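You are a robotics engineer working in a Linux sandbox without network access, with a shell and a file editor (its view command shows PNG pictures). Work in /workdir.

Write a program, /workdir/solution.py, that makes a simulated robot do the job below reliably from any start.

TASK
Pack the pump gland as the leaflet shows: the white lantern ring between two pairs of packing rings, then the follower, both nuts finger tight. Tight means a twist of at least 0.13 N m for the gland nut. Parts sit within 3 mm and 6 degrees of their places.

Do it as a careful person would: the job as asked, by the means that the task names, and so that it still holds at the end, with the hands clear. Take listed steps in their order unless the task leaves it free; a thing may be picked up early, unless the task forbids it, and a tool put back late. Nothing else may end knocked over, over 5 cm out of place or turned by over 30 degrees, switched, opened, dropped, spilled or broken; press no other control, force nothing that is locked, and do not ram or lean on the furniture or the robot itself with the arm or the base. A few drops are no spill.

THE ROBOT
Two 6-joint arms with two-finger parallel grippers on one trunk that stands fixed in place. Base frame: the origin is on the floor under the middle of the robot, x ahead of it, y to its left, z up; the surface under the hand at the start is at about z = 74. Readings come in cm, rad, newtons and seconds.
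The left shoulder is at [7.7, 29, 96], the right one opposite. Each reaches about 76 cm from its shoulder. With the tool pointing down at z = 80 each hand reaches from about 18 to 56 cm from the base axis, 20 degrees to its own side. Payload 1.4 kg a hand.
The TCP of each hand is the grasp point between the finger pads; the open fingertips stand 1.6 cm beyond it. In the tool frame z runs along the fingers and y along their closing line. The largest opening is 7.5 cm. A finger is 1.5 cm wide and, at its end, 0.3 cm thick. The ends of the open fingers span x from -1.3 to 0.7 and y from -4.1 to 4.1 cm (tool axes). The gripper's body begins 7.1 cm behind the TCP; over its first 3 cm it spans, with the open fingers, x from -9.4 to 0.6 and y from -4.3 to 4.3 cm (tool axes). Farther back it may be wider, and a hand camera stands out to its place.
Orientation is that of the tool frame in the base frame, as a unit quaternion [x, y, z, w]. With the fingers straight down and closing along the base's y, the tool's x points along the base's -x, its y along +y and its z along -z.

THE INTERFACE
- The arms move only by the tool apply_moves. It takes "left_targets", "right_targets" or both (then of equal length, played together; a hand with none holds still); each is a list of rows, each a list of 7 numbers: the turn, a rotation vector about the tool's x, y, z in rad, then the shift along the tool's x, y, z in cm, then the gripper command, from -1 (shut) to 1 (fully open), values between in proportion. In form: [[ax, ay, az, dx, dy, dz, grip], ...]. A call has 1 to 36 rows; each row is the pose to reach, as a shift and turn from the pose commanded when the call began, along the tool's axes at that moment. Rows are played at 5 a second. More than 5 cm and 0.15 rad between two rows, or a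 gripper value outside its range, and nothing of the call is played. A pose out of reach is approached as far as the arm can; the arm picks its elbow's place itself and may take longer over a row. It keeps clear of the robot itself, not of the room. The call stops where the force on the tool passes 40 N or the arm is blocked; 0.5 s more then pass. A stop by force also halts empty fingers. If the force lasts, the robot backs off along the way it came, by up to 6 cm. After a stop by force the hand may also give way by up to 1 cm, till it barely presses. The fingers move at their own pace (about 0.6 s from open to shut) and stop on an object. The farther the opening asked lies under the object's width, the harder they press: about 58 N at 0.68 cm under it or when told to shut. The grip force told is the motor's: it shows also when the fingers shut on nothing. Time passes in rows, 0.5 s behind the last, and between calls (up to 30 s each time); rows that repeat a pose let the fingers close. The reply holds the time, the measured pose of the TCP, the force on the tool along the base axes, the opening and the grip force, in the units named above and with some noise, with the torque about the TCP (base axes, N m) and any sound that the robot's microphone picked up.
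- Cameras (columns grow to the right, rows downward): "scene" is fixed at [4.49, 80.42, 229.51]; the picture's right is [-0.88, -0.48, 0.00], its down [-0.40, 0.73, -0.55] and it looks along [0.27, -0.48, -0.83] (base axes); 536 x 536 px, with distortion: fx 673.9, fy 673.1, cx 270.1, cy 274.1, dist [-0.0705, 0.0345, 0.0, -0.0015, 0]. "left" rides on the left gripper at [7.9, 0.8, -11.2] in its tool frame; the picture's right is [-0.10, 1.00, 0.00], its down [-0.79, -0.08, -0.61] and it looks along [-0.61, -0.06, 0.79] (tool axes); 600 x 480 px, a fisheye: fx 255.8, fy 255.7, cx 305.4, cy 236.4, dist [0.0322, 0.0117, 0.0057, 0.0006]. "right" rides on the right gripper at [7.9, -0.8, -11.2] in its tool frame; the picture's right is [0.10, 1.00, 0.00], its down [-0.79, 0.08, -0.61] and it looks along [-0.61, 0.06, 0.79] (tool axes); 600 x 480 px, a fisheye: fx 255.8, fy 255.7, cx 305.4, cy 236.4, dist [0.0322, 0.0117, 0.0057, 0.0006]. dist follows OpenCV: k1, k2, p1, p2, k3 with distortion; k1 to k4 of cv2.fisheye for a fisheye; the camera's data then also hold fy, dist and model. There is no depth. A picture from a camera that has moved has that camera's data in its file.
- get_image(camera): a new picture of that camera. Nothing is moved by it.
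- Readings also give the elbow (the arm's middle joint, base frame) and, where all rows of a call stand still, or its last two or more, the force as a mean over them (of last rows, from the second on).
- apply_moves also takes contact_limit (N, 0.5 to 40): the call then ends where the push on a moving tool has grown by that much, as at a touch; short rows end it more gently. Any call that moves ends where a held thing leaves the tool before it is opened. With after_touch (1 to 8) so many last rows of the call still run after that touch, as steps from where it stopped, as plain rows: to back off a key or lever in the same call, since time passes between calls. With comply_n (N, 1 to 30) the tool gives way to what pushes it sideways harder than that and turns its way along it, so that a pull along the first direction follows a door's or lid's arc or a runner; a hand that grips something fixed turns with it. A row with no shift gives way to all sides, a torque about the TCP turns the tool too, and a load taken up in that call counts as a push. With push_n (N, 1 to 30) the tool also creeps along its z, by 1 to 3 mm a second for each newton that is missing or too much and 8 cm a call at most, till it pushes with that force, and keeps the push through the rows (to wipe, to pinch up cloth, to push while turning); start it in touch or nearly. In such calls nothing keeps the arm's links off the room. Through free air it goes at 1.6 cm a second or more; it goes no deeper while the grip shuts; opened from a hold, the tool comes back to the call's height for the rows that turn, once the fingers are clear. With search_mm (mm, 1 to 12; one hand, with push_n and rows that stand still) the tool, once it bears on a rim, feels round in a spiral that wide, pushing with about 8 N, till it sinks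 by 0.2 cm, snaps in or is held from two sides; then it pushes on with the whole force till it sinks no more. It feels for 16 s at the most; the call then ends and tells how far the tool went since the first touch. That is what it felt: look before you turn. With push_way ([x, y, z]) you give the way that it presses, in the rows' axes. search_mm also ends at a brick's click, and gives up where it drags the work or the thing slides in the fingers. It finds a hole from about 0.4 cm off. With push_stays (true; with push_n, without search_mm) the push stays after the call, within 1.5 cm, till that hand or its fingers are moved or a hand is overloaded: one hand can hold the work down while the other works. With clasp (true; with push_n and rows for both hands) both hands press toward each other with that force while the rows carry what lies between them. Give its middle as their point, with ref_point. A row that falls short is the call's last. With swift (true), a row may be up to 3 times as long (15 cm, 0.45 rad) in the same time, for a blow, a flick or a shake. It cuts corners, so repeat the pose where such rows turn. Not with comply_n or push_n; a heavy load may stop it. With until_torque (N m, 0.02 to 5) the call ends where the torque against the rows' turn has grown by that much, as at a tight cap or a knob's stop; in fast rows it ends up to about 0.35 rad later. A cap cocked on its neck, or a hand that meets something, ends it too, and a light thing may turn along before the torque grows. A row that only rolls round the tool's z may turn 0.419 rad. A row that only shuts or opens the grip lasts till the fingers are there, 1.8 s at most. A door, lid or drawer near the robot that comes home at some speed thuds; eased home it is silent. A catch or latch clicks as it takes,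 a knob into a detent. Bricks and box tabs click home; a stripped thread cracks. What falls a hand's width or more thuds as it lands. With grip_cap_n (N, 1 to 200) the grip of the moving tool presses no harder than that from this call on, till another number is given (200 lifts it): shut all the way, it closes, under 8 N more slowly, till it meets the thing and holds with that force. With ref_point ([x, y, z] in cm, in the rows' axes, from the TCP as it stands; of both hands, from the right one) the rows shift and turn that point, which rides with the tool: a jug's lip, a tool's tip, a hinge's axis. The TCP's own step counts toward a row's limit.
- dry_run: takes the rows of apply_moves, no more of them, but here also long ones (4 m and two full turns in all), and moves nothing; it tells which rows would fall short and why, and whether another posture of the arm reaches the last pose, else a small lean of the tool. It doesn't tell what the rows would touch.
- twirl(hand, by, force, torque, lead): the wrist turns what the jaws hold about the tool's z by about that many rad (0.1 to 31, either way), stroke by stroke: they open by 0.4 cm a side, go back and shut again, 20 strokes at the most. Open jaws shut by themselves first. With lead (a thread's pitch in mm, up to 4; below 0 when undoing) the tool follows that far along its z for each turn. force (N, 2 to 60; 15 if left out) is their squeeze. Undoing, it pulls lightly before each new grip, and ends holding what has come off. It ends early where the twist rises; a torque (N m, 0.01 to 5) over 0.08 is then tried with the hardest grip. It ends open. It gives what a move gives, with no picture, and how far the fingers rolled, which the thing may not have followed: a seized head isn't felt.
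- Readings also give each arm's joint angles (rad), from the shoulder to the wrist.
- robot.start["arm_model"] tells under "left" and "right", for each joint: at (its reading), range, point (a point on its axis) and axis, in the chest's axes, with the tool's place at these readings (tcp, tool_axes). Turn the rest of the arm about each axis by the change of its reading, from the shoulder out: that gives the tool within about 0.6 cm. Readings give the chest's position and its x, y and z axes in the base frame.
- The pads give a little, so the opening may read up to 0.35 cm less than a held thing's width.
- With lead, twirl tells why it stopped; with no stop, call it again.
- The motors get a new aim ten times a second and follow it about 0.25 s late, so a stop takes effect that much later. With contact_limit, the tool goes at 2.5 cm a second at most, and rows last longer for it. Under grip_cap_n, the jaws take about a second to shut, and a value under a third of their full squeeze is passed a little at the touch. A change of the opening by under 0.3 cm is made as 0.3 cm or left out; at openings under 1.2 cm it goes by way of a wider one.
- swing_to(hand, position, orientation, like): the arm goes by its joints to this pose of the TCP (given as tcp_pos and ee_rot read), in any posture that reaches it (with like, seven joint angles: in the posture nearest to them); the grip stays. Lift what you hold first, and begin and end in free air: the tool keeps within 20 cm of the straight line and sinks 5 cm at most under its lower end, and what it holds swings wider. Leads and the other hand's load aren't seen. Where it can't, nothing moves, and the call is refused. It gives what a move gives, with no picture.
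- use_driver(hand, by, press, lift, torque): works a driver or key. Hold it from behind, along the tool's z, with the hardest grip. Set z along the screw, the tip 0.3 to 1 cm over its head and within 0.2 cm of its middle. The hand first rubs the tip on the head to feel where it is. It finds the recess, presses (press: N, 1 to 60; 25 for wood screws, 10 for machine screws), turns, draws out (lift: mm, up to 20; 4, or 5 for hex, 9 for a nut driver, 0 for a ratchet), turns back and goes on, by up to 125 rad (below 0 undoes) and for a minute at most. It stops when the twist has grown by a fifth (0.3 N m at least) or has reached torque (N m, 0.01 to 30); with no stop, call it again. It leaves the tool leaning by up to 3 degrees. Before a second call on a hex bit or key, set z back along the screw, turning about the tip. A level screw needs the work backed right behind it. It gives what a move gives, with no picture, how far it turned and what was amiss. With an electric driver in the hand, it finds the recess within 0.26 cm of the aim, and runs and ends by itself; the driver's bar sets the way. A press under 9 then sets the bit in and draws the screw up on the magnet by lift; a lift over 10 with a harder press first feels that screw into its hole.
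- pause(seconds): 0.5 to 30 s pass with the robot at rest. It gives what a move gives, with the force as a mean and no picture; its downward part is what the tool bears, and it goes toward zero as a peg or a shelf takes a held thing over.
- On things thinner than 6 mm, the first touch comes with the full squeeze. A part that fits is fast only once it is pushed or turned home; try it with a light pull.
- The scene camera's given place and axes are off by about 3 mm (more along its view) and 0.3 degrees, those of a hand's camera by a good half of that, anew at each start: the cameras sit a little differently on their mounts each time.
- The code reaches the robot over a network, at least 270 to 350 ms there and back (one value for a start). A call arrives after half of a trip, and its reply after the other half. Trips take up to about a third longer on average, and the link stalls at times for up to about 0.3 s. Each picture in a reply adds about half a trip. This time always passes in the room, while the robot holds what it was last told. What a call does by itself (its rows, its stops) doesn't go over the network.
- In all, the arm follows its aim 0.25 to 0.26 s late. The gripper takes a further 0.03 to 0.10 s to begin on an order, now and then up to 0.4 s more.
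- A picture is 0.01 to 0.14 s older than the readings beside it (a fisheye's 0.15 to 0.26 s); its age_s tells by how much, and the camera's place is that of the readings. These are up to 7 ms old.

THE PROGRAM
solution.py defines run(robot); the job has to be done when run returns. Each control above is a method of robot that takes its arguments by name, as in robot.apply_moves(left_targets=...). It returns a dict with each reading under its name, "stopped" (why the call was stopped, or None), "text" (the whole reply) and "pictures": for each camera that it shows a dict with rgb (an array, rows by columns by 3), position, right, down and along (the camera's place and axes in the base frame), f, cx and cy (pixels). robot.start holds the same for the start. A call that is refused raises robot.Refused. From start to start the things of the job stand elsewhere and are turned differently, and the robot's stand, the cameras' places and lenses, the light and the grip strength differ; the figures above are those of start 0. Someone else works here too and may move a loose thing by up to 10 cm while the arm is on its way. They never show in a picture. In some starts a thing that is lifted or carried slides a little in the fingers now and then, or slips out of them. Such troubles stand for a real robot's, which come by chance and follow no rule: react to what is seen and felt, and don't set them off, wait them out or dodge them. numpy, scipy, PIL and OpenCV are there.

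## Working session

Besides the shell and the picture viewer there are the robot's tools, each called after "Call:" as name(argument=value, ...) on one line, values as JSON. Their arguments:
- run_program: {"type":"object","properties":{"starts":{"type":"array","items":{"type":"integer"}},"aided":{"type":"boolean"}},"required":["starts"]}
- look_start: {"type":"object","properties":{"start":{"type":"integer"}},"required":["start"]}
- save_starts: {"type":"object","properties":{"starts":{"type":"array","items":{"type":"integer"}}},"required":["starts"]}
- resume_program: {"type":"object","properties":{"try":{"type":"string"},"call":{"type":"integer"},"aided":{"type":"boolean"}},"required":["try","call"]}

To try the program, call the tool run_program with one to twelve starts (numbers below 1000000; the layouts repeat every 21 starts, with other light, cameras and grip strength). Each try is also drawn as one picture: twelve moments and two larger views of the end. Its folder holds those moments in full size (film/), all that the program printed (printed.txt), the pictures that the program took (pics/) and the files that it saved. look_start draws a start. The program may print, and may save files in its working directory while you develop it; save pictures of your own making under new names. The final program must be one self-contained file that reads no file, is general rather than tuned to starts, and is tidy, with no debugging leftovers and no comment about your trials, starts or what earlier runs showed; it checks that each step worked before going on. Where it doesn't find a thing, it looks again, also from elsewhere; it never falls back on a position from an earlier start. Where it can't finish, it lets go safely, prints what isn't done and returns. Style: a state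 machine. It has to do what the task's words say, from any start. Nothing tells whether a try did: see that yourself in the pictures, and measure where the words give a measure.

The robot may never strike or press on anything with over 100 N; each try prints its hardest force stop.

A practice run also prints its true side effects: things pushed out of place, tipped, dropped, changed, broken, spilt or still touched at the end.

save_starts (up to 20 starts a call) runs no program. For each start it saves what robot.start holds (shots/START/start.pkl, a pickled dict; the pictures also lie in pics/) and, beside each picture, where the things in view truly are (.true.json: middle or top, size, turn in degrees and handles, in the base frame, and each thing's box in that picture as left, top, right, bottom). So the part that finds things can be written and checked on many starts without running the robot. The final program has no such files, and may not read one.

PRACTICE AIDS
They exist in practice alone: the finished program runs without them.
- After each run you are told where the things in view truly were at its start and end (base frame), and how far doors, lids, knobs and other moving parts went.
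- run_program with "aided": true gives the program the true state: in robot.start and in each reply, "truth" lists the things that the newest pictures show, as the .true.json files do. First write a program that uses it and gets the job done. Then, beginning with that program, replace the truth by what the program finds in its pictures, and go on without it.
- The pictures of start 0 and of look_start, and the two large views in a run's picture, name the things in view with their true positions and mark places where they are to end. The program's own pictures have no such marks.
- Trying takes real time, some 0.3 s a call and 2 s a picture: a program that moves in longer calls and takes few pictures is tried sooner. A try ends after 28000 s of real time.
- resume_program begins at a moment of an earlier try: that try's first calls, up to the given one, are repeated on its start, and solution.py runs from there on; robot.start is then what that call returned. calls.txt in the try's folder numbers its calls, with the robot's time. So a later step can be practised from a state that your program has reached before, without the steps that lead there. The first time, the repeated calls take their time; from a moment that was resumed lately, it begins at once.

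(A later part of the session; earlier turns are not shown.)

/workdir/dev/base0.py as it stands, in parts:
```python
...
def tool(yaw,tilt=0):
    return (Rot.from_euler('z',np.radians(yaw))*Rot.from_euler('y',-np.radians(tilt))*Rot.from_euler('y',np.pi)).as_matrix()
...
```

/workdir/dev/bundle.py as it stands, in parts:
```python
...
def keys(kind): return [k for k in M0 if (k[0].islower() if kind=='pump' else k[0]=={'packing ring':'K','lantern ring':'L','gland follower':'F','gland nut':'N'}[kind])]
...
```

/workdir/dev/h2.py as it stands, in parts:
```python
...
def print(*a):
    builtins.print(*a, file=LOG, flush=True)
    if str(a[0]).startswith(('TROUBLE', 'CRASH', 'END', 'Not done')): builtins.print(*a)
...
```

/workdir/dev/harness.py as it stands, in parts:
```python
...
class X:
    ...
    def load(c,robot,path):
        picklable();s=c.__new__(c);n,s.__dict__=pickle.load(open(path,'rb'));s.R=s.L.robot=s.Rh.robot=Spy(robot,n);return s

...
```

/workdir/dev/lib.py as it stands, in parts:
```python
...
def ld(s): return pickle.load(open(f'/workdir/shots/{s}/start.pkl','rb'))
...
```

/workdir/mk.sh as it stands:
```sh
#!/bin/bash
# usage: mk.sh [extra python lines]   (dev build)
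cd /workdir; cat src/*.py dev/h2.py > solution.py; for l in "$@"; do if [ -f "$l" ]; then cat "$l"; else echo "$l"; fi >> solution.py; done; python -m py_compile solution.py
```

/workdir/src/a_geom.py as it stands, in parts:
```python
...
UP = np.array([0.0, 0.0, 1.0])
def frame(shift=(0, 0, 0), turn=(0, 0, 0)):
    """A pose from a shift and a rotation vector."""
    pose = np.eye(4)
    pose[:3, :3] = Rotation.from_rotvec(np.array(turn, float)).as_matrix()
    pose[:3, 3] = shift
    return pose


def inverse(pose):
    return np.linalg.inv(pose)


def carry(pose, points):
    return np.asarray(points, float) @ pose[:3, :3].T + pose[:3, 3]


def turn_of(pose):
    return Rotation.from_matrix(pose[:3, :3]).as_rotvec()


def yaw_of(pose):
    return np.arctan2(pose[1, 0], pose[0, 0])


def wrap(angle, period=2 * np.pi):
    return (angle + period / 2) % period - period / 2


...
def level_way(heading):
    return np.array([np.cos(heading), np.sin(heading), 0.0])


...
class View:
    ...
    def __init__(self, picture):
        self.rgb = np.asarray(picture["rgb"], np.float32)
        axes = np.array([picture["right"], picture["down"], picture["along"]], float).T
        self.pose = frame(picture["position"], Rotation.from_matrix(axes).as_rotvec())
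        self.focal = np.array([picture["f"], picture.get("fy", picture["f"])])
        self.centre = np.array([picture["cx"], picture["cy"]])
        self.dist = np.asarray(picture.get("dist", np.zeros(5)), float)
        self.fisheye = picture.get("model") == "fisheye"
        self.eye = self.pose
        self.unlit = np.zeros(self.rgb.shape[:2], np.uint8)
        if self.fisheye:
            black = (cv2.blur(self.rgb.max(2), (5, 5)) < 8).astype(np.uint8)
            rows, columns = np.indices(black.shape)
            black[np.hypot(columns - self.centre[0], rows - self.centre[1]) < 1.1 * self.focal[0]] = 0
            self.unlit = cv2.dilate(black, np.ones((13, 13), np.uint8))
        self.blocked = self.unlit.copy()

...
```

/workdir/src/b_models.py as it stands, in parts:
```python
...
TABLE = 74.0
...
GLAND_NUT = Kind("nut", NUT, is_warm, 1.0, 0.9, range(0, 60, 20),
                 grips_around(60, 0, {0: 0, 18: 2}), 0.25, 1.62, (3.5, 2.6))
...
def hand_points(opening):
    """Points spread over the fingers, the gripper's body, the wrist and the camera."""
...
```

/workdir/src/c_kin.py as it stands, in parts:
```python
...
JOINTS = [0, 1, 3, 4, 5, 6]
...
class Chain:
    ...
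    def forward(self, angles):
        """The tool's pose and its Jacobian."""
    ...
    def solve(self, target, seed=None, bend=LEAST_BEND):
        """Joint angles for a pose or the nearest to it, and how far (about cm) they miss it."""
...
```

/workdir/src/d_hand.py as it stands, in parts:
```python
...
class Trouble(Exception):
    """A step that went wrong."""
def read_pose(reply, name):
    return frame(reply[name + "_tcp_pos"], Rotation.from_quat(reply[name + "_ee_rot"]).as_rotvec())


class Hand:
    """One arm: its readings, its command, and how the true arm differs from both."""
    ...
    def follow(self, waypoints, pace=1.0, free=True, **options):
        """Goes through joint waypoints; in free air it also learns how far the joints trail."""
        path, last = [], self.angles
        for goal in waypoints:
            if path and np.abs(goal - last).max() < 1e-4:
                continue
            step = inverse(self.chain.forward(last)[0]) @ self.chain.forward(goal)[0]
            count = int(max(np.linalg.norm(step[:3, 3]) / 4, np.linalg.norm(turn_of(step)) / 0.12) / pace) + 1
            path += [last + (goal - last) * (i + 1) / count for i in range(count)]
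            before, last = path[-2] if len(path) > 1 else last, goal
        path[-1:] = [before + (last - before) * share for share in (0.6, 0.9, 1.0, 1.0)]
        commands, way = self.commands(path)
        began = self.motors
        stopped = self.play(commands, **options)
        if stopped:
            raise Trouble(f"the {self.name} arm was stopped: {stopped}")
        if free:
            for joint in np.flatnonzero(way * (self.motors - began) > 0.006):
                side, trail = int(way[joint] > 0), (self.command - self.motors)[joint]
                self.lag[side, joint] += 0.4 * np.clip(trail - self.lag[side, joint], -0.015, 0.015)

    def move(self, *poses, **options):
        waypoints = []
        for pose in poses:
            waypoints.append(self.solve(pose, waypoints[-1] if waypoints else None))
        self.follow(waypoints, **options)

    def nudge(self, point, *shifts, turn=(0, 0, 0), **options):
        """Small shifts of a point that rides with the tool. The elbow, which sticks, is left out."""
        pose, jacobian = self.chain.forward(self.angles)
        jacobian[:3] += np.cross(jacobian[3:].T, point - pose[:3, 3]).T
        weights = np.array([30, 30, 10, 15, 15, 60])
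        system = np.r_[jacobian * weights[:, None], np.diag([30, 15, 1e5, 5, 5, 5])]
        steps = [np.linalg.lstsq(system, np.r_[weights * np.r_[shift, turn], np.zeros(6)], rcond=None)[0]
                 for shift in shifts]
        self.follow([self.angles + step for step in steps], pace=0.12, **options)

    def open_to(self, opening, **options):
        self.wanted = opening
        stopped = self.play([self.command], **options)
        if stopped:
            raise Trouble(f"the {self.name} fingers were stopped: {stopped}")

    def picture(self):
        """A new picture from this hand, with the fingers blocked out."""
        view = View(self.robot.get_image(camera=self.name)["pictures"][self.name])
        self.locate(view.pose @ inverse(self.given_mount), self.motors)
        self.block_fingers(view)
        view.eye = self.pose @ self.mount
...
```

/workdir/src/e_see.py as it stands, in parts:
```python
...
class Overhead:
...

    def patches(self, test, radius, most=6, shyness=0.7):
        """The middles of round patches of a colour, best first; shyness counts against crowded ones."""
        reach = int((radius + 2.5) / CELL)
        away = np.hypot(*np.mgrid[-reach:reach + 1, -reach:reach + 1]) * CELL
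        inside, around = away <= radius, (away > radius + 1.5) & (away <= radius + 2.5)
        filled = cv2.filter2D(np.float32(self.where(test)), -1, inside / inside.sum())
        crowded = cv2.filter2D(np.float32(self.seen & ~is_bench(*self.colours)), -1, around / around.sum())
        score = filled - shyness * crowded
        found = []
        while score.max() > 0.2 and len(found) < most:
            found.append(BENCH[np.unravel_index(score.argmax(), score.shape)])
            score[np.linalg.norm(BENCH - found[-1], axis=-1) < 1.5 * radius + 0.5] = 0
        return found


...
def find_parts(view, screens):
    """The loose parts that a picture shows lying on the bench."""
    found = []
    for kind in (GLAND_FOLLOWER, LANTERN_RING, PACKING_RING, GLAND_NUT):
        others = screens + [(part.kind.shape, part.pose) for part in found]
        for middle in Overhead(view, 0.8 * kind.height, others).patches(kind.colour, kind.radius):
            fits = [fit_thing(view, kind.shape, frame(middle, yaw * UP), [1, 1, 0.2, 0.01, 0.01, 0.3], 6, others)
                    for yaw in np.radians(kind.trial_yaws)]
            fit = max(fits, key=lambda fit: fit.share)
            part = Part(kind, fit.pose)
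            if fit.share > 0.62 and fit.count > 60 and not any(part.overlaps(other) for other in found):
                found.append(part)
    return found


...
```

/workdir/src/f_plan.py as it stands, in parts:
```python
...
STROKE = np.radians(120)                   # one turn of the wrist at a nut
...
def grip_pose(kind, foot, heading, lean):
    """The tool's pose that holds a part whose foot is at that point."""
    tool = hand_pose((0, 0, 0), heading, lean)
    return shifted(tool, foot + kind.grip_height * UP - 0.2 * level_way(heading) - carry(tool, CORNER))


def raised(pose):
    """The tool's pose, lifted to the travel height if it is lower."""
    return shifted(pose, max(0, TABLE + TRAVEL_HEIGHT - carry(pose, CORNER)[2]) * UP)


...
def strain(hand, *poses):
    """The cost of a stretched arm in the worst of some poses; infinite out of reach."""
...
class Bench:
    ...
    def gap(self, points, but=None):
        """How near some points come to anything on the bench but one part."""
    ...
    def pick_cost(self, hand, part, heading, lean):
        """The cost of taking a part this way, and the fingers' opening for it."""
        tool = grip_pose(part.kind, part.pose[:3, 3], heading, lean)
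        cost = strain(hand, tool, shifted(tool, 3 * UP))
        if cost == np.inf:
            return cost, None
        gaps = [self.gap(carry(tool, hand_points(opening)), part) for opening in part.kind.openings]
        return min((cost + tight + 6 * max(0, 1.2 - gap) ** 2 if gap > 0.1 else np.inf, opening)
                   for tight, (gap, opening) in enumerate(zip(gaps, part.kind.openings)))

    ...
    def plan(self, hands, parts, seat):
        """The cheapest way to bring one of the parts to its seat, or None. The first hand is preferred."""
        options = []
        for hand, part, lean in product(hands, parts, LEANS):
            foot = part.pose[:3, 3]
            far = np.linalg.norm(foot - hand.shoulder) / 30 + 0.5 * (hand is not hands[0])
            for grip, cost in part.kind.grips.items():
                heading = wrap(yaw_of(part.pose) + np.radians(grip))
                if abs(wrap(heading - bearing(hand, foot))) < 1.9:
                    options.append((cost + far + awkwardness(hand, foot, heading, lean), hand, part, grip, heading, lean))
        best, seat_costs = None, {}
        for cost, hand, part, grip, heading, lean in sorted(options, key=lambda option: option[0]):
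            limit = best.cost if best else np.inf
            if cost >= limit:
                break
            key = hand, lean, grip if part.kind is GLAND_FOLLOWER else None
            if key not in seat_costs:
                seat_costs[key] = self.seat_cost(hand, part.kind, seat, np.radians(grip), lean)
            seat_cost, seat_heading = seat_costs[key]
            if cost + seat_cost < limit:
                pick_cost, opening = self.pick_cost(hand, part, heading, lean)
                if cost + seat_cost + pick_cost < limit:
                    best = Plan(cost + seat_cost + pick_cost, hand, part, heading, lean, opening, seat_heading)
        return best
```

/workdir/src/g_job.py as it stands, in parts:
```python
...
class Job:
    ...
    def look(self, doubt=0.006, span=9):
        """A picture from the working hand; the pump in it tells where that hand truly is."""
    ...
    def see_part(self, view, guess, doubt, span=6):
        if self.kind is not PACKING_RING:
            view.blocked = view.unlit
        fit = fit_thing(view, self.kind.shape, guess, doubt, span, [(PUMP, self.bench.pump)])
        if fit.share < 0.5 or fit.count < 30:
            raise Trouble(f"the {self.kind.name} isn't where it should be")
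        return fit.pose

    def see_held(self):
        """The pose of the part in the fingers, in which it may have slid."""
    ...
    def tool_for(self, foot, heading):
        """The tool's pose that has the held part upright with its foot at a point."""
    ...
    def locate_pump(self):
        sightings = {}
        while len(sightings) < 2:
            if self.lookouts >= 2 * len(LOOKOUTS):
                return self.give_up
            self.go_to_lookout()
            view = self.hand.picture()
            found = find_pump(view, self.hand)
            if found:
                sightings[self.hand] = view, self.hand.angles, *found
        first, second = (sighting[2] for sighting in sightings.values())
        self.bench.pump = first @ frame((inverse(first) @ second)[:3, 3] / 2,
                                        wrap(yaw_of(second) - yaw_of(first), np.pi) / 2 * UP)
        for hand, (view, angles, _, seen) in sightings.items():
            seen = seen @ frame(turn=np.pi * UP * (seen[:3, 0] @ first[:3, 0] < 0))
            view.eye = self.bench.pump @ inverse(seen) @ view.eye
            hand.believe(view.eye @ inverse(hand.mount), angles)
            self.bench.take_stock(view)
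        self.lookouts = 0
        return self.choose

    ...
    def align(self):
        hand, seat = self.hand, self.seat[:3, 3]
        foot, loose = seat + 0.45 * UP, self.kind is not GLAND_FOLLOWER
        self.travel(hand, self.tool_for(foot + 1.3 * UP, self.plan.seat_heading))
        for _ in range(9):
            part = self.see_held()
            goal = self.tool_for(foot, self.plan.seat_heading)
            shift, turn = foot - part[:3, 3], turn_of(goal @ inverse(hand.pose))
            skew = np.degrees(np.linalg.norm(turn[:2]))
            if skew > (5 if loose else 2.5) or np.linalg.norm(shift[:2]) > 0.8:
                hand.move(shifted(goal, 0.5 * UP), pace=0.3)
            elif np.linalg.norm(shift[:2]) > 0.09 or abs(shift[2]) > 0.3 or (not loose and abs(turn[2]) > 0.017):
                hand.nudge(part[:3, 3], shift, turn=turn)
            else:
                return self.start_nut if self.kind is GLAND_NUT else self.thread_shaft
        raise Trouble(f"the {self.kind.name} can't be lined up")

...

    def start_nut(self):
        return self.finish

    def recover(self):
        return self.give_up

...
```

```bash
cd /workdir && python - <<'E'
p='src/d_hand.py';s=open(p).read()
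a=s.index("        if free:\n");b=s.index("    def move(")
s=s[:a]+'''        if free:
            self.learn_lag(way, self.motors - began)

    def learn_lag(self, way, moved):
        """A joint that has moved shows its lag; one that sticks shows that its lag is larger still."""
        for joint in np.flatnonzero(way):
            side = int(way[joint] > 0)
            excess = np.clip((self.command - self.motors)[joint] - self.lag[side, joint], -0.015, 0.015)
            if way[joint] * moved[joint] > 0.001:
                self.lag[side, joint] += 0.5 * excess
            elif way[joint] * excess > 0:
                self.lag[side, joint] += excess

'''+s[b:]
a=s.index("    def nudge(");b=s.index("    def open_to(")
s=s[:a]+'''    def nudge(self, point, *shifts, turn=(0, 0, 0), **options):
        """Small shifts of a point that rides with the tool. The elbow, which sticks, is left out."""
        pose, jacobian = self.chain.forward(self.angles)
        jacobian[:3] += np.cross(jacobian[3:].T, point - pose[:3, 3]).T
        weights = np.array([30, 30, 10, 15, 15, 60])
        system = np.r_[jacobian * weights[:, None], np.diag([30, 15, 1e5, 5, 5, 5])]
        steps = [np.linalg.lstsq(system, np.r_[weights * np.r_[shift, turn], np.zeros(6)], rcond=None)[0]
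                 for shift in shifts]
        self.follow([self.angles + step for step in steps], pace=0.12, **options)

    def home_in(self, point, shift, turn=(0, 0, 0)):
        """Nudges in free air until the motors' readings show that the shift is made."""
        riding, goal = carry(inverse(self.pose), point), frame(turn=turn) @ self.pose
        for _ in range(3):
            at = carry(self.pose, riding)
            self.nudge(at, point + shift - at, turn=turn_of(goal @ inverse(self.pose)))
            miss = point + shift - carry(self.pose, riding)
            if np.linalg.norm(miss[:2]) < 0.06 and abs(miss[2]) < 0.2:
                return

'''+s[b:]
open(p,'w').write(s)

p='src/e_see.py';s=open(p).read()
s=s.replace("def patches(self, test, radius, most=6,","def patches(self, test, radius, most=9,")
s=s.replace('''    found = []
    for kind in (GLAND''','''    found = []
    doubt, span = ([1, 1, 0.2, 0.01, 0.01, 0.3], 6) if view.anchored else ([1.5, 1.5, 1.5, 0.04, 0.04, 0.3], 9)
    for kind in (GLAND''')
s=s.replace("frame(middle, yaw * UP), [1, 1, 0.2, 0.01, 0.01, 0.3], 6, others)","frame(middle, yaw * UP), doubt, span, others)")
open(p,'w').write(s)

p='src/a_geom.py';s=open(p).read()
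s=s.replace("        self.eye = self.pose\n","        self.eye, self.anchored = self.pose, False\n")
open(p,'w').write(s)

p='src/f_plan.py';s=open(p).read()
s=s.replace("far = np.linalg.norm(foot - hand.shoulder) / 30 + 0.5 * (hand is not hands[0])","far = np.linalg.norm(foot - hand.shoulder) / 8 + 0.3 * (hand is not hands[0])")
s=s.replace('''        gaps = [self.gap(carry(tool, hand_points(opening)), part)''','''        cost += min(2, 0.4 * strain(hand, raised(tool)))
        gaps = [self.gap(carry(tool, hand_points(opening)), part)''')
open(p,'w').write(s)

p='src/g_job.py';s=open(p).read()
s=s.replace("""            view.eye = self.bench.pump @ inverse(seen) @ view.eye
""","""            view.eye, view.anchored = self.bench.pump @ inverse(seen) @ view.eye, True
""")
s=s.replace("hand.nudge(part[:3, 3], shift, turn=turn)","hand.home_in(part[:3, 3], shift, turn)")
s=s.replace("np.linalg.norm(shift[:2]) > 0.09 or","np.linalg.norm(shift[:2]) > (0.13 if self.done < 5 else 0.09) or")
a=s.index("    def start_nut(");b=s.index("    def recover(")
s=s[:a]+'''    def stroke(self, foot, first, last, **options):
        """Swings the hand about the stud between two headings, with its fingers at a nut's foot."""
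        headings = np.linspace(first, last, 2 + int(abs(last - first) / 0.25))
        self.hand.move(*[grip_pose(GLAND_NUT, foot + 0.1 * UP, heading, self.plan.lean) for heading in headings], **options)

    def start_nut(self):
        hand, seat, first = self.hand, self.seat[:3, 3], self.plan.seat_heading
        foot = (hand.pose @ self.held)[:3, 3]
        press, along = seat - 0.55 * UP - foot, 0.25 * level_way(first)
        hand.nudge(foot, press, press + along, press - along, press, free=False)
        self.see_held()
        hand.move(*[self.tool_for(seat - 0.45 * UP, first - share * STROKE) for share in np.linspace(0.1, 1, 10)], free=False)
        nut = self.see_held()
        hand.nudge(nut[:3, 3], 0.8 * UP, free=False)
        nut = self.see_held()
        if nut[2, 3] > seat[2] + 0.1:
            raise Trouble("the nut hasn't caught the thread")
        hand.nudge(nut[:3, 3], -0.1 * UP, free=False)
        self.nut, self.held, self.heading = frame((*seat[:2], seat[2] - 0.2), yaw_of(nut) * UP), None, first - STROKE
        return self.turn_nut

    def turn_nut(self):
        hand, first = self.hand, self.plan.seat_heading
        hand.wanted = 3.5
        self.stroke(self.nut[:3, 3], self.heading, first)
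        self.nut = self.see_part(self.look(), self.nut, [0.03, 0.03, 0.15, 0.005, 0.005, 0.25], 0)
        self.nut = frame((*self.seat[:2, 3], self.nut[2, 3]), yaw_of(self.nut) * UP)
        goal = grip_pose(GLAND_NUT, self.nut[:3, 3] + 0.1 * UP, first, self.plan.lean)
        error = goal[:3, 3] - hand.pose[:3, 3]
        print("      ERR", error, "flat", np.degrees(wrap(yaw_of(self.nut) - first, np.pi / 3)).round(1))
        if np.linalg.norm(error) > 0.3:
            hand.nudge(hand.pose[:3, 3], error)
        if self.nut[2, 3] < TABLE + 10.55:
            return None
        hand.open_to(0)
        self.stroke(self.nut[:3, 3], first, first - STROKE, free=False)
        self.nut = frame(self.nut[:3, 3] - 0.05 * UP, (first - STROKE) * UP)
        self.heading = first - STROKE
        return self.turn_nut

'''+s[b:]
open(p,'w').write(s)
E
./mk.sh "STOP_ON_TROUBLE=True"; cat tmp/p1.py | head -30
```

```text
exec(open('/workdir/dev/lib.py').read())
import time
K={'packing ring':PACKING_RING,'lantern ring':LANTERN_RING,'gland follower':GLAND_FOLLOWER,'gland nut':GLAND_NUT}
class R: start=ld(0)
L,Rh=Hand(R,'left'),Hand(R,'right')
for s in range(20):
    b=Bench();b.pump=frame((54,-20.5 if s==19 else -10,74))
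    b.parts=[Part(K[t['name']],frame((*t['centre'][:2],74),np.radians(t['yaw']-90*('foll' in t['name']))*UP)) for t in truth_of(s) if t['name'] in K]
    hands=[L,Rh];out=[];t0=time.time()
    for i,k in enumerate([PACKING_RING]*2+[LANTERN_RING]+[PACKING_RING]*2+[GLAND_FOLLOWER]+[GLAND_NUT]*2):
        seat=b.pump@frame((0,[0,0,0,0,0,0,4.8,-4.8][i],11.5))
        p=b.plan(hands,[q for q in b.parts if q.kind is k],seat)
        if not p: out.append('NONE');b.forget([q for q in b.parts if q.kind is k][0]);continue
        t=grip_pose(k,p.part.pose[:3,3],p.heading,p.lean)
        out.append('%s%.1f h%.0f l%.0f g%.1f e%.1f'%(p.hand.name[0],p.cost,np.degrees(p.heading),np.degrees(p.lean),min(9,b.gap(carry(t,hand_points(p.opening)),p.part)),p.hand.chain.solve(t)[0][2]))
        b.forget(p.part);hands=[p.hand]+[h for h in hands if h is not p.hand]
    print(s,' | '.join(out),'%.0fs'%(time.time()-t0))
```

Call:
run_program(starts=[1,3,6,19], aided=true)

```text
start 1: the program ran to its end; ended at 59 s after 31 calls; force stops 0; side effects: gl ring2 is still touched; gl ring2 does not stay where it was left; picture: runs/012_start1/film.png
truly, at the start (base frame, cm): packing ring middle [46.4, 2.6, 74.5], turned -64.0 degrees; packing ring middle [43.0, 10.2, 74.5], turned -92.0 degrees; lantern ring middle [57.3, 14.7, 74.7], turned -71.0 degrees; packing ring middle [64.5, 12.5, 74.5], turned -74.0 degrees; packing ring middle [49.1, 21.6, 74.5], turned -57.0 degrees; gland follower middle [58.0, -32.4, 75.3], turned -116.0 degrees; gland nut middle [45.9, -23.5, 74.5], turned -65.0 degrees; gland nut middle [40.0, -39.8, 74.5], turned -52.0 degrees
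truly, at the end (base frame, cm): packing ring middle [46.4, 2.6, 74.5], turned -64.0 degrees; packing ring middle [54.1, -10.0, 85.9], turned -102.0 degrees; lantern ring middle [57.3, 14.7, 74.7], turned -71.0 degrees; packing ring middle [64.5, 12.5, 74.5], turned -74.0 degrees; packing ring middle [49.1, 21.6, 74.5], turned -57.0 degrees; gland follower middle [58.0, -32.4, 75.3], turned -116.0 degrees; gland nut middle [45.9, -23.5, 74.5], turned -65.0 degrees; gland nut middle [40.0, -39.8, 74.5], turned -52.0 degrees; leaflet middle [79.0, -19.7, 87.3], turned -78.0 degrees
TROUBLE thread_shaft 0 31 the packing ring didn't go over the shaft
END done 0 t 58.1 pump (array([54.06, -9.73]), np.float64(1.3))

start 3: the program ran to its end; ended at 62 s after 33 calls; force stops 0; side effects: gl ring2 is still touched; picture: runs/012_start3/film.png
truly, at the start (base frame, cm): packing ring middle [46.0, 3.8, 74.5], turned -67.0 degrees; packing ring middle [43.2, 19.6, 74.5], turned -119.0 degrees; lantern ring middle [56.3, 10.5, 74.7], turned -79.0 degrees; packing ring middle [63.5, 1.7, 74.5], turned -88.0 degrees; packing ring middle [55.8, 20.0, 74.5], turned -61.0 degrees; gland follower middle [64.2, -34.6, 75.3], turned -83.0 degrees; gland nut middle [48.5, -20.6, 74.5], turned -125.0 degrees; gland nut middle [41.2, -35.9, 74.5], turned -62.0 degrees
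truly, at the end (base frame, cm): packing ring middle [46.0, 3.8, 74.5], turned -67.0 degrees; packing ring middle [54.2, -10.1, 86.2], turned -143.0 degrees; lantern ring middle [56.3, 10.5, 74.7], turned -79.0 degrees; packing ring middle [63.5, 1.7, 74.5], turned -88.0 degrees; packing ring middle [55.8, 20.0, 74.5], turned -61.0 degrees; gland follower middle [64.2, -34.6, 75.3], turned -83.0 degrees; gland nut middle [48.5, -20.6, 74.5], turned -125.0 degrees; gland nut middle [41.2, -35.9, 74.5], turned -62.0 degrees; leaflet middle [79.5, -19.1, 87.3], turned -91.0 degrees
TROUBLE thread_shaft 0 33 the packing ring didn't go over the shaft
END done 0 t 61.1 pump (array([ 53.85, -10.62]), np.float64(-2.0))

start 6: the program ran to its end; ended at 126 s after 68 calls; force stops 0; side effects: none; picture: runs/012_start6/film.png
truly, at the start (base frame, cm): packing ring middle [47.7, 7.3, 74.5], turned -102.0 degrees; packing ring middle [41.2, 14.7, 74.5], turned -90.0 degrees; lantern ring middle [64.9, 16.8, 74.7], turned -111.0 degrees; packing ring middle [54.3, 11.1, 74.5], turned -88.0 degrees; packing ring middle [55.9, 23.1, 74.5], turned -75.0 degrees; gland follower middle [65.8, -26.2, 75.3], turned -80.0 degrees; gland nut middle [46.0, -33.7, 74.5], turned -71.0 degrees; gland nut middle [50.9, -34.4, 74.5], turned -101.0 degrees
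truly, at the end (base frame, cm): lantern ring middle [64.9, 16.8, 74.7], turned -111.0 degrees; packing ring middle [54.3, 11.1, 74.5], turned -88.0 degrees; packing ring middle [55.9, 23.1, 74.5], turned -75.0 degrees; gland follower middle [65.8, -26.2, 75.3], turned -80.0 degrees; gland nut middle [46.0, -33.7, 74.5], turned -71.0 degrees; gland nut middle [50.9, -34.4, 74.5], turned -101.0 degrees; leaflet middle [81.7, -1.6, 87.3], turned -91.0 degrees; carton of paper wipes middle [87.5, 52.0, 78.0], turned -85.0 degrees
TROUBLE descend 2 68 the fingers don't get round the lantern ring
END done 2 t 125.5 pump (array([ 54.17, -10.42]), np.float64(-0.5))

start 19: the program ran to its end; ended at 61 s after 29 calls; force stops 0; side effects: gl ring2 is still touched; picture: runs/012_start19/film.png
truly, at the start (base frame, cm): packing ring middle [51.1, -0.7, 74.5], turned -86.0 degrees; packing ring middle [39.2, 0.9, 74.5], turned -124.0 degrees; lantern ring middle [45.6, -7.5, 74.7], turned -103.0 degrees; packing ring middle [62.6, 1.3, 74.5], turned -102.0 degrees; packing ring middle [44.4, 9.9, 74.5], turned -113.0 degrees; gland follower middle [58.9, -41.3, 75.3], turned -81.0 degrees; gland nut middle [55.9, -30.5, 74.5], turned -117.0 degrees; gland nut middle [41.6, -37.2, 74.5], turned -86.0 degrees
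truly, at the end (base frame, cm): packing ring middle [51.1, -0.7, 74.5], turned -86.0 degrees; packing ring middle [54.1, -20.0, 85.9], turned -157.0 degrees; lantern ring middle [45.6, -7.5, 74.7], turned -103.0 degrees; packing ring middle [62.6, 1.3, 74.5], turned -102.0 degrees; packing ring middle [44.4, 9.9, 74.5], turned -113.0 degrees; gland follower middle [58.9, -41.3, 75.3], turned -81.0 degrees; gland nut middle [55.9, -30.5, 74.5], turned -117.0 degrees; gland nut middle [41.6, -37.2, 74.5], turned -86.0 degrees; leaflet middle [80.2, -17.0, 87.3], turned -84.0 degrees
TROUBLE thread_shaft 0 29 the packing ring didn't go over the shaft
END done 0 t 60.2 pump (array([ 53.81, -19.71]), np.float64(0.6))
```

```bash
cd /workdir && for s in 1 3 19; do echo "---- $s"; sed -n '/== align/,$p' runs/012_start$s/dev.txt | cut -c1-210; done
```

```text
---- 1
== align done 0 call 17 t 36
   #18 t41 l rows 17 F [5.6, -4.1, 0.3] T [0.06, 0.06, -0.09] w 4.31 30.6  
      want [207, 435, -1484, 1059, 24, 27] miss [-2, 4, -18, 8, -1, 1] trail [3, -24, -4, -18, 13, 11] lag [[-10, -28, -19, -26, -16, -16], [4, 21, 14, 17, 13, 11]]
   @19 pump 0.79/299 jump [-0.13 -0.08 -0.13] off [ 6 14  0 14 52 13] corner [-0.45  0.05 13.18]
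      part 0.89/66 [-0.37 -0.01 12.99] tilt [ 0.5 -0.9] yaw -11.1 inhand [0.8  0.01 1.81] TRUE [53.6, -10.0, 87.6] -102.0 2
   #20 t44 l rows 5 F [-4.8, 2.3, 1.4] T [0.1, 0.05, 0.07] w 4.31 31.1  
      want [-5, 18, 0, -19, -3, -4] miss [4, 9, 0, -3, 1, 7] trail [-5, 29, 0, -28, -15, -8] lag [[-8, -28, -19, -27, -16, -12], [4, 25, 14, 17, 13, 11]]
   #21 t46 l rows 5 F [-3.8, 3.4, 0.7] T [0.1, 0.03, 0.01] w 4.31 30.6  
      want [2, 9, 0, -3, -6, 10] miss [2, 1, -3, 8, -2, 3] trail [7, 24, -3, -19, -18, 14] lag [[-8, -28, -19, -23, -17, -12], [6, 24, 14, 17, 13, 12]]
   #22 t47 l rows 4 F [-0.6, 2.2, -0.2] T [0.02, -0.11, 0.03] w 4.31 30.7  
      want [2, 0, 0, 5, -3, 3] miss [2, 1, -4, 4, 2, 0] trail [8, 1, -4, 20, -15, 12] lag [[-8, -28, -19, -23, -16, -12], [8, 24, 14, 19, 13, 12]]
   @23 pump 0.86/296 jump [0.08 0.03 0.14] off [  7  17 -12  23  59  15] corner [ 0.01  0.18 12.44]
      part 0.79/66 [ 0.1   0.1  12.24] tilt [ 0.6 -0.5] yaw -10.7 inhand [0.79 0.   1.83] TRUE [54.1, -9.9, 86.8] -102.0 1
   #24 t50 l rows 4 F [-0.4, 1.3, 0.0] T [-0.02, -0.05, 0.11] w 4.31 30.4  
      want [1, 1, 0, 0, -4, -3] miss [-1, -1, 5, -3, -2, -1] trail [7, -2, 5, -2, -17, -12] lag [[-8, -28, -19, -23, -17, -12], [7, 24, 14, 19, 13, 12]]
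   #25 t51 l rows 4 F [-4.7, 3.1, -2.2] T [-0.07, -0.09, 0.03] w 4.31 31.4  
      want [-1, 1, 0, 2, 1, -2] miss [-1, 0, 1, -3, 1, -1] trail [-9, -1, 1, 15, -3, 0] lag [[-8, -28, -19, -23, -17, -12], [7, 24, 14, 17, 13, 12]]
   #26 t53 l rows 4 F [-3.4, 2.1, -0.1] T [0.05, 0.04, -0.02] w 4.31 30.7  
      want [-1, 0, 0, -2, 1, -1] miss [-1, 3, 4, 3, 1, -1] trail [-9, 2, 4, -19, -1, 0] lag [[-9, -28, -19, -21, -17, -12], [7, 24, 14, 17, 13, 12]]
   @27 pump 0.87/297 jump [0.04 0.04 0.04] off [  6  19 -19  30  60  15] corner [ 0.02  0.   12.74]
      part 0.86/66 [ 0.13 -0.09 12.54] tilt [ 0.4 -0.4] yaw -11.1 inhand [0.78 0.   1.84] TRUE [54.1, -10.1, 87.1] -102.0 1
   #28 t55 l rows 4 F [-5.4, 4.2, 0.2] T [-0.08, -0.07, 0.02] w 4.31 30.8  
      want [0, 5, 0, 4, -1, 0] miss [0, -1, 3, -2, -1, 0] trail [-1, 23, 3, 15, 2, -1] lag [[-9, -28, -19, -21, -17, -12], [7, 23, 14, 16, 13, 12]]
   @29 pump 0.85/295 jump [ 0.04 -0.02  0.09] off [  6  21 -26  34  59  15] corner [-0.06  0.09 12.47]
      part 0.76/66 [ 0.05 -0.   12.26] tilt [ 0.7 -0.6] yaw -11.1 inhand [0.77 0.   1.86] TRUE [54.0, -10.0, 86.8] -102.0 1
== thread_shaft done 0 call 29 t 55
   #30 t58 l rows 7 F [-2.1, 0.9, 3.0] T [0.04, 0.11, 0.04] w 4.31 31.2  
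      want [0, 30, 0, -11, 0, 1] miss [0, 9, 8, -4, 0, 1] trail [0, 31, 8, -26, 1, -1] lag [[-9, -28, -19, -21, -17, -12], [7, 23, 14, 16, 13, 12]]
   @31 pump 0.89/285 jump [-0.02  0.03  0.03] off [  6  22 -30  39  60  15] corner [-0.03  0.07 11.6 ]
      part 1.00/61 [ 0.08 -0.02 11.39] tilt [ 1.  -0.8] yaw -11.1 inhand [0.77 0.   1.86] TRUE [54.1, -10.0, 85.9] -102.0 2
TROUBLE thread_shaft 0 31 the packing ring didn't go over the shaft
END done 0 t 58.1 pump (array([54.06, -9.73]), np.float64(1.3))
---- 3
== align done 0 call 17 t 35
   #18 t41 l rows 20 F [5.1, -4.5, 2.9] T [0.09, 0.11, 0.05] w 4.28 26.8  
      want [425, 502, -1612, 1117, -9, -3] miss [-10, 26, -10, 4, 6, -1] trail [-2, 4, 5, -19, -11, -10] lag [[-8, -23, -20, -23, -14, -10], [2, 21, 14, 17, 14, 13]]
   @19 pump 0.36/310 jump [-0.  0.  0.] off [  8 -10   8 -32  11  -2] corner [-0.58 -0.46 14.74]
      part 0.90/60 [-0.32 -0.66 14.72] tilt [-0.8  1.1] yaw -23.9 inhand [0.51 0.01 1.84] TRUE [52.7, -11.2, 88.8] -145.0 0
   #20 t44 l rows 9 F [-3.3, 1.9, 2.0] T [0.02, 0.13, -0.06] w 4.28 26.4  
      want [-7, 43, 0, -6, 14, -4] miss [-2, 14, -2, 3, 3, 0] trail [-9, 35, -2, -20, 17, -10] lag [[-9, -23, -20, -21, -14, -10], [2, 28, 14, 17, 15, 13]]
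   #21 t46 l rows 5 F [-6.8, 5.8, 0.1] T [0.03, 0.05, 0.04] w 4.28 26.8  
      want [-3, 14, 0, -1, 0, 2] miss [-3, -1, 2, -1, 0, 2] trail [-11, 27, 2, -23, 3, 0] lag [[-11, -23, -20, -23, -14, -10], [2, 27, 14, 17, 15, 13]]
   #22 t47 l rows 4 F [-1.6, 0.3, 0.2] T [0.04, -0.06, -0.03] w 4.28 26.7  
      want [-3, 0, 0, 0, 0, 2] miss [-1, 1, 2, -2, 0, 0] trail [-12, 1, 2, -2, 0, 13] lag [[-12, -23, -20, -23, -14, -10], [2, 27, 14, 17, 15, 13]]
   @23 pump 0.84/284 jump [-0.66 -0.29 -0.49] off [ 19 -10  21 -30  10  -1] corner [-0.91 -0.13 11.76]
      part 0.83/65 [-0.65 -0.33 11.73] tilt [ 0.1 -0.4] yaw -23.7 inhand [0.52 0.01 1.83] TRUE [53.3, -10.3, 86.3] -143.0 0
   #24 t50 l rows 5 F [-1.8, 0.1, -1.0] T [-0.03, 0.13, 0.02] w 4.28 26.6  
      want [-9, -5, 0, -11, 5, -4] miss [3, -3, 1, -6, 5, -1] trail [-8, -26, 1, -28, 20, -11] lag [[-10, -24, -20, -25, -14, -10], [2, 27, 14, 17, 18, 13]]
   #25 t51 l rows 4 F [6.1, -5.1, 0.6] T [0.12, 0.01, 0.03] w 4.28 27.1  
      want [0, -3, 0, -5, -5, 2] miss [0, -1, -3, 10, -1, 2] trail [-1, -24, -3, -14, -14, 17] lag [[-10, -24, -20, -20, -14, -10], [2, 27, 14, 17, 18, 15]]
   #26 t53 l rows 4 F [3.3, -3.1, 0.9] T [-0.01, -0.1, -0.02] w 4.28 26.9  
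      want [0, -2, 0, 8, -1, 2] miss [0, -1, -3, 7, 0, -2] trail [-1, 1, -3, 23, -14, 12] lag [[-10, -24, -20, -20, -14, -10], [2, 27, 14, 23, 18, 14]]
   @27 pump 0.85/295 jump [0.05 0.05 0.01] off [ 18 -12  25 -33  12  -1] corner [-0.14  0.15 12.05]
      part 0.61/68 [ 0.13 -0.07 12.02] tilt [-1.7  1.2] yaw -23.0 inhand [ 0.51 -0.    1.85] TRUE [54.1, -10.0, 86.6] -143.0 1
   #28 t55 l rows 4 F [1.9, -1.4, -1.9] T [-0.04, -0.13, 0.01] w 4.28 26.8  
      want [0, -4, 0, 8, -3, -2] miss [0, 1, -5, -5, -3, -2] trail [-2, -22, -5, 17, -18, 1] lag [[-10, -23, -20, -20, -18, -10], [2, 27, 14, 20, 18, 14]]
   #29 t57 l rows 4 F [-2.6, 1.3, 0.3] T [0.14, 0.01, 0.09] w 4.28 26.8  
      want [0, -2, 0, -9, -3, -2] miss [0, -5, 6, -10, 5, -2] trail [0, -4, 6, -29, -13, -1] lag [[-10, -23, -20, -29, -15, -10], [2, 27, 14, 20, 18, 14]]
   #30 t58 l rows 4 F [3.1, -3.4, -1.2] T [0.03, 0.1, -0.06] w 4.28 26.8  
      want [-1, -3, 0, -5, 4, -1] miss [-1, -1, -2, 8, -1, -1] trail [-10, -24, -2, -20, 16, 0] lag [[-10, -23, -20, -24, -15, -10], [2, 27, 14, 20, 17, 14]]
   @31 pump 0.88/297 jump [-0.11 -0.   -0.06] off [ 19 -14  29 -34  12  -1] corner [-0.2   0.13 12.07]
      part 0.65/68 [ 0.07 -0.1  12.02] tilt [-2.3  1.7] yaw -23.1 inhand [ 0.52 -0.02  1.87] TRUE [54.0, -10.0, 86.6] -143.0 1
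== thread_shaft done 0 call 31 t 58
   #32 t61 l rows 6 F [-0.8, 0.6, 3.4] T [0.07, 0.06, -0.01] w 4.28 26.6  
      want [0, 24, 0, -6, 0, -1] miss [0, 14, -3, 8, 0, -1] trail [-3, 41, -3, -15, 1, 1] lag [[-10, -23, -20, -24, -15, -10], [2, 27, 14, 20, 17, 14]]
   @33 pump 0.85/289 jump [ 0.05 -0.02  0.16] off [ 19 -17  31 -37  12  -1] corner [-0.    0.01 11.63]
      part 0.67/57 [ 0.27 -0.23 11.61] tilt [0.5 0.1] yaw -23.1 inhand [ 0.49 -0.02  1.85] TRUE [54.2, -10.1, 86.2] -143.0 1
TROUBLE thread_shaft 0 33 the packing ring didn't go over the shaft
END done 0 t 61.1 pump (array([ 53.85, -10.62]), np.float64(-2.0))
---- 19
== align done 0 call 18 t 42
   #19 t47 r rows 17 F [0.1, -0.1, 2.3] T [-0.01, 0.1, 0.09] w 4.29 25.7  
      want [-542, -167, -367, 539, 20, 24] miss [8, -1, 9, -9, -1, -2] trail [0, 24, 24, -29, 19, 13] lag [[-4, -27, -19, -29, -15, -15], [8, 25, 24, 16, 20, 14]]
   @20 pump 0.78/327 jump [ 0.18 -0.2   0.11] off [ -8 -16  16   0 -22  56] corner [ 0.34 -0.62 13.82]
      part 1.00/75 [ 0.36 -0.59 13.64] tilt [-0.1 -0.2] yaw -34.5 inhand [0.84 0.02 1.77] TRUE [54.2, -20.6, 88.2] -157.0 0
   #21 t50 r rows 7 F [-3.2, -1.3, 0.4] T [-0.09, -0.02, -0.05] w 4.29 26.0  
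      want [8, 31, 0, -1, -13, 0] miss [-1, -1, 1, -3, -9, 0] trail [7, 23, 1, -2, -24, 2] lag [[-4, -27, -19, -29, -20, -15], [8, 24, 24, 16, 20, 14]]
   #22 t52 r rows 4 F [0.4, -0.7, 1.3] T [-0.04, 0.09, 0.0] w 4.29 25.7  
      want [3, -1, 0, -3, 0, -2] miss [2, -1, 1, 2, 0, -2] trail [9, 0, 1, -27, -3, 0] lag [[-4, -27, -19, -28, -20, -15], [9, 24, 24, 16, 20, 14]]
   #23 t53 r rows 4 F [-0.3, -1.2, -0.5] T [0.03, -0.03, -0.05] w 4.29 26.0  
      want [2, 0, 0, 3, 0, -2] miss [-1, 0, 2, 0, 0, 0] trail [8, 0, 2, 16, 1, -16] lag [[-4, -27, -19, -28, -20, -15], [9, 24, 24, 16, 20, 14]]
   @24 pump 0.79/313 jump [-0.04  0.11 -0.07] off [ -6 -14  14   1 -24  54] corner [-0.04  0.15 12.25]
      part 0.92/76 [ 0.01  0.17 12.05] tilt [ 1.4 -0. ] yaw -33.3 inhand [0.82 0.01 1.8 ] TRUE [53.9, -19.9, 86.6] -156.0 2
   #25 t56 r rows 4 F [2.8, 0.8, -1.7] T [0.07, -0.11, 0.07] w 4.29 25.7  
      want [-1, -3, 0, 3, 7, 0] miss [-1, 0, 2, 0, 6, 0] trail [-6, -27, 2, 16, 25, 1] lag [[-5, -27, -19, -28, -20, -15], [9, 24, 24, 16, 22, 14]]
   #26 t57 r rows 4 F [1.7, -0.1, 0.1] T [0.1, -0.03, 0.04] w 4.29 25.8  
      want [-1, 1, 0, 1, 6, 0] miss [-1, -2, 2, -1, -2, 0] trail [-8, -3, 2, 15, 19, 0] lag [[-8, -27, -19, -28, -20, -15], [9, 24, 24, 15, 21, 14]]
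   @27 pump 0.81/314 jump [0.01 0.02 0.01] off [ -6 -13  13   3 -24  53] corner [-0.01 -0.03 12.26]
      part 0.92/76 [ 0.05  0.   12.05] tilt [1.3 0.4] yaw -33.5 inhand [0.81 0.02 1.81] TRUE [53.9, -20.0, 86.6] -157.0 2
== thread_shaft done 0 call 27 t 57
   #28 t60 r rows 6 F [-3.0, 1.1, 4.0] T [-0.05, 0.14, -0.02] w 4.29 25.7  
      want [0, 33, 0, -12, 0, 0] miss [0, 13, 3, 2, 0, 0] trail [-2, 36, 3, -26, 4, 0] lag [[-8, -27, -19, -28, -20, -15], [9, 24, 24, 15, 21, 14]]
   @29 pump 0.80/307 jump [ 0.   -0.01  0.06] off [ -6 -14  12   4 -25  53] corner [ 0.19  0.   11.54]
      part 0.91/64 [ 0.24  0.03 11.33] tilt [3.  0.8] yaw -33.6 inhand [0.82 0.01 1.81] TRUE [54.1, -20.0, 85.9] -157.0 3
TROUBLE thread_shaft 0 29 the packing ring didn't go over the shaft
END done 0 t 60.2 pump (array([ 53.81, -19.71]), np.float64(0.6))
```

```bash
cd /workdir && cat > tmp/j1.py <<'E'
exec(open('/workdir/dev/lib.py').read())
np.set_printoptions(precision=3)
log=pickle.load(open('runs/012_start1/log.pkl','rb'))
class R: start=ld(1)
h=Hand(R,'left')
print(log[18][3].keys());print(log[19][3]['left_ee_rot'],log[19][3]['left_tcp_pos'],log[19][3]['left_joint angles'])
for n,name,kw,rep in log:
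    if 'left_targets' not in kw: continue
    q=np.array(rep['left_joint angles'])[JOINTS];P=read_pose(rep,'left');F=h.chain.forward(q)[0]
    m=h.chain.solve(P,q,0)[0]
    print(n,q,'dpos',P[:3,3]-F[:3,3],'drot',1000*turn_of(P@inverse(F)).round(4),'dq',(1000*(m-q)).round(1))
print(R.start['arm_model']['left'])
E
python tmp/j1.py | cut -c1-700
```

```text
dict_keys(['stopped', 'text', 'taken', 'truth'])
[0.328, 0.872, -0.142, 0.336] [53.95, -9.55, 89.54] [0.675, 0.979, 0.0, 0.855, 0.564, 1.513, -0.021]
1 [-0.435 -0.075  1.768  1.358  1.559 -0.086] dpos [ 0.024 -0.016 -0.004] drot [-0.   0.4 -0.8] dq [ 1.2  0.9 -0.6  0.1  0.2  0.4]
5 [0.525 0.394 1.393 1.026 1.662 0.251] dpos [ 0.016 -0.024 -0.012] drot [ 0.3  0.3 -0. ] dq [ 0.4  1.5 -1.6  0.6  0.2  0.3]
7 [ 0.471  0.127  2.091  0.18   1.499 -0.037] dpos [ 0.043 -0.012  0.052] drot [ 0.7 -1.5  1.4] dq [ 0.6  0.1 -1.9  0.7  2.3  0.6]
9 [ 0.476  0.117  2.094  0.176  1.496 -0.037] dpos [-0.033 -0.081 -0.019] drot [-1.4  1.6 -1.3] dq [ 1.4  1.1 -0.7  0.4 -1.4  1.4]
10 [ 0.482  0.436  2.302 -0.346  1.504 -0.033] dpos [ 0.016 -0.023 -0.019] drot [ 1.8  0.7 -0.8] dq [ 0.8  1.4 -2.5  2.6  0.9 -0.9]
12 [ 0.471  0.529  2.316 -0.45   1.497 -0.04 ] dpos [ 0.024 -0.016  0.006] drot [ 0.5 -0.8  0.4] dq [ 0.6  0.4 -0.8 -0.1  1.3  0.1]
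14 [ 0.483  0.541  2.316 -0.469  1.499 -0.03 ] dpos [ 0.021 -0.021  0.019] drot [ 0.2 -0.9 -1.4] dq [ 0.2 -0.1 -0.7  0.2 -0.4 -1.3]
16 [ 0.483  0.541  2.316 -0.471  1.494 -0.03 ] dpos [ 0.017 -0.011 -0.021] drot [ 0.2  2.2 -2.1] dq [-0.9  1.2 -2.9  3.9 -2.7 -1.6]
18 [ 0.693  0.972  0.85   0.581  1.522 -0.003] dpos [ 0.02   0.009 -0.013] drot [ 1.  -1.  -1.7] dq [-0.2  0.5 -0.5 -0.1 -0.2 -2.4]
20 [ 0.675  0.979  0.855  0.564  1.513 -0.021] dpos [-0.008 -0.066  0.055] drot [ 0.  -1.5 -1. ] dq [ 1.2  0.7 -3.   1.1  0.9 -0.5]
21 [ 0.682  0.988  0.853  0.555  1.51  -0.009] dpos [-0.053 -0.038 -0.02 ] drot [ 0.1  0.3 -1.2] dq [ 1.  -0.5  1.7 -0.8 -0.2 -0.1]
22 [ 0.684  0.986  0.859  0.559  1.506 -0.005] dpos [ 0.066 -0.035  0.016] drot [-1.9 -2.4 -1. ] dq [-0.4  0.7 -0.4 -3.3 -0.9 -1.1]
24 [ 0.688  0.986  0.857  0.557  1.503 -0.012] dpos [ 0.024  0.073 -0.057] drot [ 2.3  1.5 -0.2] dq [-1.1  1.9 -2.7  3.6 -0.2 -1.5]
25 [ 0.679  0.986  0.859  0.562  1.504 -0.012] dpos [ 0.027 -0.02  -0.015] drot [ 2.1 -0.8 -0.9] dq [ 0.4  3.3 -6.   3.6  1.3 -1.8]
26 [ 0.679  0.986  0.85   0.56   1.506 -0.012] dpos [ 0.002  0.002 -0.053] drot [ 1.6 -0.4 -1. ] dq [ 0.2  1.2 -0.5  0.2  0.6 -1.6]
28 [ 0.681  0.991  0.85   0.565  1.506 -0.014] dpos [ 0.033  0.045 -0.037] drot [0.4 1.2 0.5] dq [-1.1  1.5 -1.8  1.5 -0.7 -0.1]
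30 [ 0.681  1.009  0.85   0.555  1.506 -0.012] dpos [0.043 0.017 0.028] drot [ 1.2 -0.3 -1.6] dq [-0.6  2.2 -5.7  4.1 -0.6 -2.4]
{'at': [0.4866, 0.18832, 0.0, 1.46765, 1.46468, 1.58755, 0.48119], 'range': [[-2.58309, 3.01942], [-1.53589, 2.05949], [0.0, 0.0], [0.03491, 3.05433], [-1.53589, 1.53589], [0.03491, 3.10669], [-2.05949, 2.05949]], 'point': [[6.0, 30.0, -4.09], [7.77, 29.06, 0.0], [7.77, 29.06, 0.0], [12.14, 26.75, 25.93], [34.17, 15.1, 29.82], [37.8, 13.18, 22.51], [34.4, 15.04, 18.9]], 'axis': [[0.0, 0.0, -1.0], [0.4676, 0.8839, 0.0], [0.0, 0.0, 0.0], [0.4676, 0.8839, 0.0], [0.4676, 0.8839, 0.0], [0.8837, -0.4675, 0.0208], [-0.0263, -0.0051, 0.9996]], 'slides': [False, False, False, False, False, False, False], 'tcp': [30.34, 15.13, 5.69], 'tool_axes': [[-0.9996, 0.0053, -0.0262], [0.0052, 1.0, 0.0052], [0.
```

```bash
cd /workdir && cat > tmp/j2.py <<'E'
exec(open('/workdir/dev/lib.py').read())
def dumpj(run,s,name,lo,hi):
    log=pickle.load(open(f'runs/{run}/log.pkl','rb'))
    class R: start=ld(s)
    h=Hand(R,name);aim=read_pose(R.start,name);last=h.motors;lc=last
    I=lambda x:' '.join('%4d'%v for v in np.rint(1000*x))
    for n,nm,kw,rep in log:
        if name+'_targets' not in kw: continue
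        q=np.array(rep[name+'_joint angles'])[JOINTS];C=[]
        for r in kw[name+'_targets']: C.append(h.chain.solve(aim@frame(r[3:6],r[:3]),q,0)[0])
        aim=aim@frame(r[3:6],r[:3]);c=C[-1]
        if lo<=n<=hi: print(n,'cmd-prev q',I(c-last),'| moved',I(q-last),'| trail',I(c-q),'| elbow path',I(np.array(C)[:,2]-last[2]) if len(C)<8 else '')
        last=q
if __name__=='__main__':
    dumpj('012_start1',1,'left',18,31);dumpj('012_start3',3,'left',18,33);dumpj('012_start19',19,'right',19,33)
E
python tmp/j2.py
```

```text
18 cmd-prev q  213  408 -1470 1034   40   36 | moved  210  431 -1466 1052   28   27 | trail    3  -23   -4  -18   12    9 | elbow path 
20 cmd-prev q  -22   36    2  -44  -23  -26 | moved  -18    7    5  -17   -9  -18 | trail   -4   29   -3  -27  -14   -8 | elbow path    2    2    2    2    2
21 cmd-prev q   15   32   -3  -29  -21   26 | moved    7    9   -2   -9   -3   12 | trail    8   23   -1  -20  -18   14 | elbow path   -3   -3   -3   -3   -3
22 cmd-prev q    9   -1    2   21  -20   15 | moved    2   -2    6    4   -4    4 | trail    7    1   -4   17  -16   11 | elbow path    2    2    2    2
24 cmd-prev q   10   -1    0   -1  -20  -21 | moved    4    0   -2   -2   -3   -7 | trail    6   -1    2    1  -17  -14 | elbow path    0    0    0    0
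25 cmd-prev q  -17    2   -3   24    0   -1 | moved   -9    0    2    5    1    0 | trail   -8    2   -5   19   -1   -1 | elbow path   -3   -3   -3   -3
26 cmd-prev q   -9    3   -6  -21    1   -2 | moved    0    0   -9   -2    2    0 | trail   -9    3    3  -19   -1   -2 | elbow path   -6   -6   -6   -6
28 cmd-prev q    0   29    1   22    1   -3 | moved    2    5    0    5    0   -2 | trail   -2   24    1   17    1   -1 | elbow path    1    1    1    1
30 cmd-prev q   -1   52    2  -32    1   -1 | moved    0   18    0  -10    0    2 | trail   -1   34    2  -22    1   -3 | elbow path    2    2    2    2    2    2    2
18 cmd-prev q  439  484 -1600 1092  -30  -14 | moved  442  478 -1601 1108  -17   -5 | trail   -3    6    1  -16  -13   -9 | elbow path 
20 cmd-prev q  -23   67   -4  -29   30  -14 | moved  -14   33   -3   -8   14   -4 | trail   -9   34   -1  -21   16  -10 | elbow path 
21 cmd-prev q  -11   40    1  -24   -1    0 | moved    0   14   -4    1   -2    0 | trail  -11   26    5  -25    1    0 | elbow path    1    1    1    1    1
22 cmd-prev q  -14   -1    3   -3   -1   19 | moved   -2   -2    2   -1   -2    7 | trail  -12    1    1   -2    1   12 | elbow path    3    3    3    3
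24 cmd-prev q  -21  -24   -4  -32   24  -17 | moved  -12    0   -2   -7    4   -5 | trail   -9  -24   -2  -25   20  -12 | elbow path   -4   -4   -4   -4   -4
25 cmd-prev q   -1  -25   -2  -27  -23   18 | moved    0   -2    4  -14   -9    2 | trail   -1  -23   -6  -13  -14   16 | elbow path   -2   -2   -2   -2
26 cmd-prev q    1    1   -3   25  -15   18 | moved    1    0    0    1   -2    5 | trail    0    1   -3   24  -13   13 | elbow path   -3   -3   -3   -3
28 cmd-prev q    0  -23   -5   32  -17    0 | moved    2    0   -2   16    0    0 | trail   -2  -23   -3   16  -17    0 | elbow path   -5   -5   -5   -5
29 cmd-prev q    0   -1    2  -29  -21   -1 | moved    0    0    0   -2   -7    0 | trail    0   -1    2  -27  -14   -1 | elbow path    2    2    2    2
30 cmd-prev q  -14  -23   -3  -32   26    0 | moved   -5    0    0  -12    9    0 | trail   -9  -23   -3  -20   17    0 | elbow path   -3   -3   -3   -3
32 cmd-prev q    0   55   -5  -29    0    0 | moved    3   13    0  -16    0    0 | trail   -3   42   -5  -13    0    0 | elbow path   -5   -5   -5   -5   -5   -5
19 cmd-prev q -551 -140 -351  516   44   42 | moved -552 -164 -376  543   23   30 | trail    1   24   25  -27   21   12 | elbow path 
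21 cmd-prev q   25   56    3   -3  -30    1 | moved   16   33    0    0   -9   -2 | trail    9   23    3   -3  -21    3 | elbow path    3    3    3    3    3    3    3
22 cmd-prev q   12    0    2  -32    3    1 | moved    0    0    0   -5    4    0 | trail   12    0    2  -27   -1    1 | elbow path    2    2    2    2
23 cmd-prev q   14    0    1   19    1  -20 | moved    5    0    0    2    0   -5 | trail    9    0    1   17    1  -15 | elbow path    1    1    1    1
25 cmd-prev q  -12  -30    2   16   30    2 | moved   -7   -1    0    0    7    1 | trail   -5  -29    2   16   23    1 | elbow path    2    2    2    2
26 cmd-prev q   -6   -2    1   18   26    0 | moved    0    0    0    0    5    0 | trail   -6   -2    1   18   21    0 | elbow path    1    1    1    1
28 cmd-prev q    1   56    4  -42    2    2 | moved    2   21    0  -18   -2    0 | trail   -1   35    4  -24    4    2 | elbow path    4    4    4    4    4    4
```

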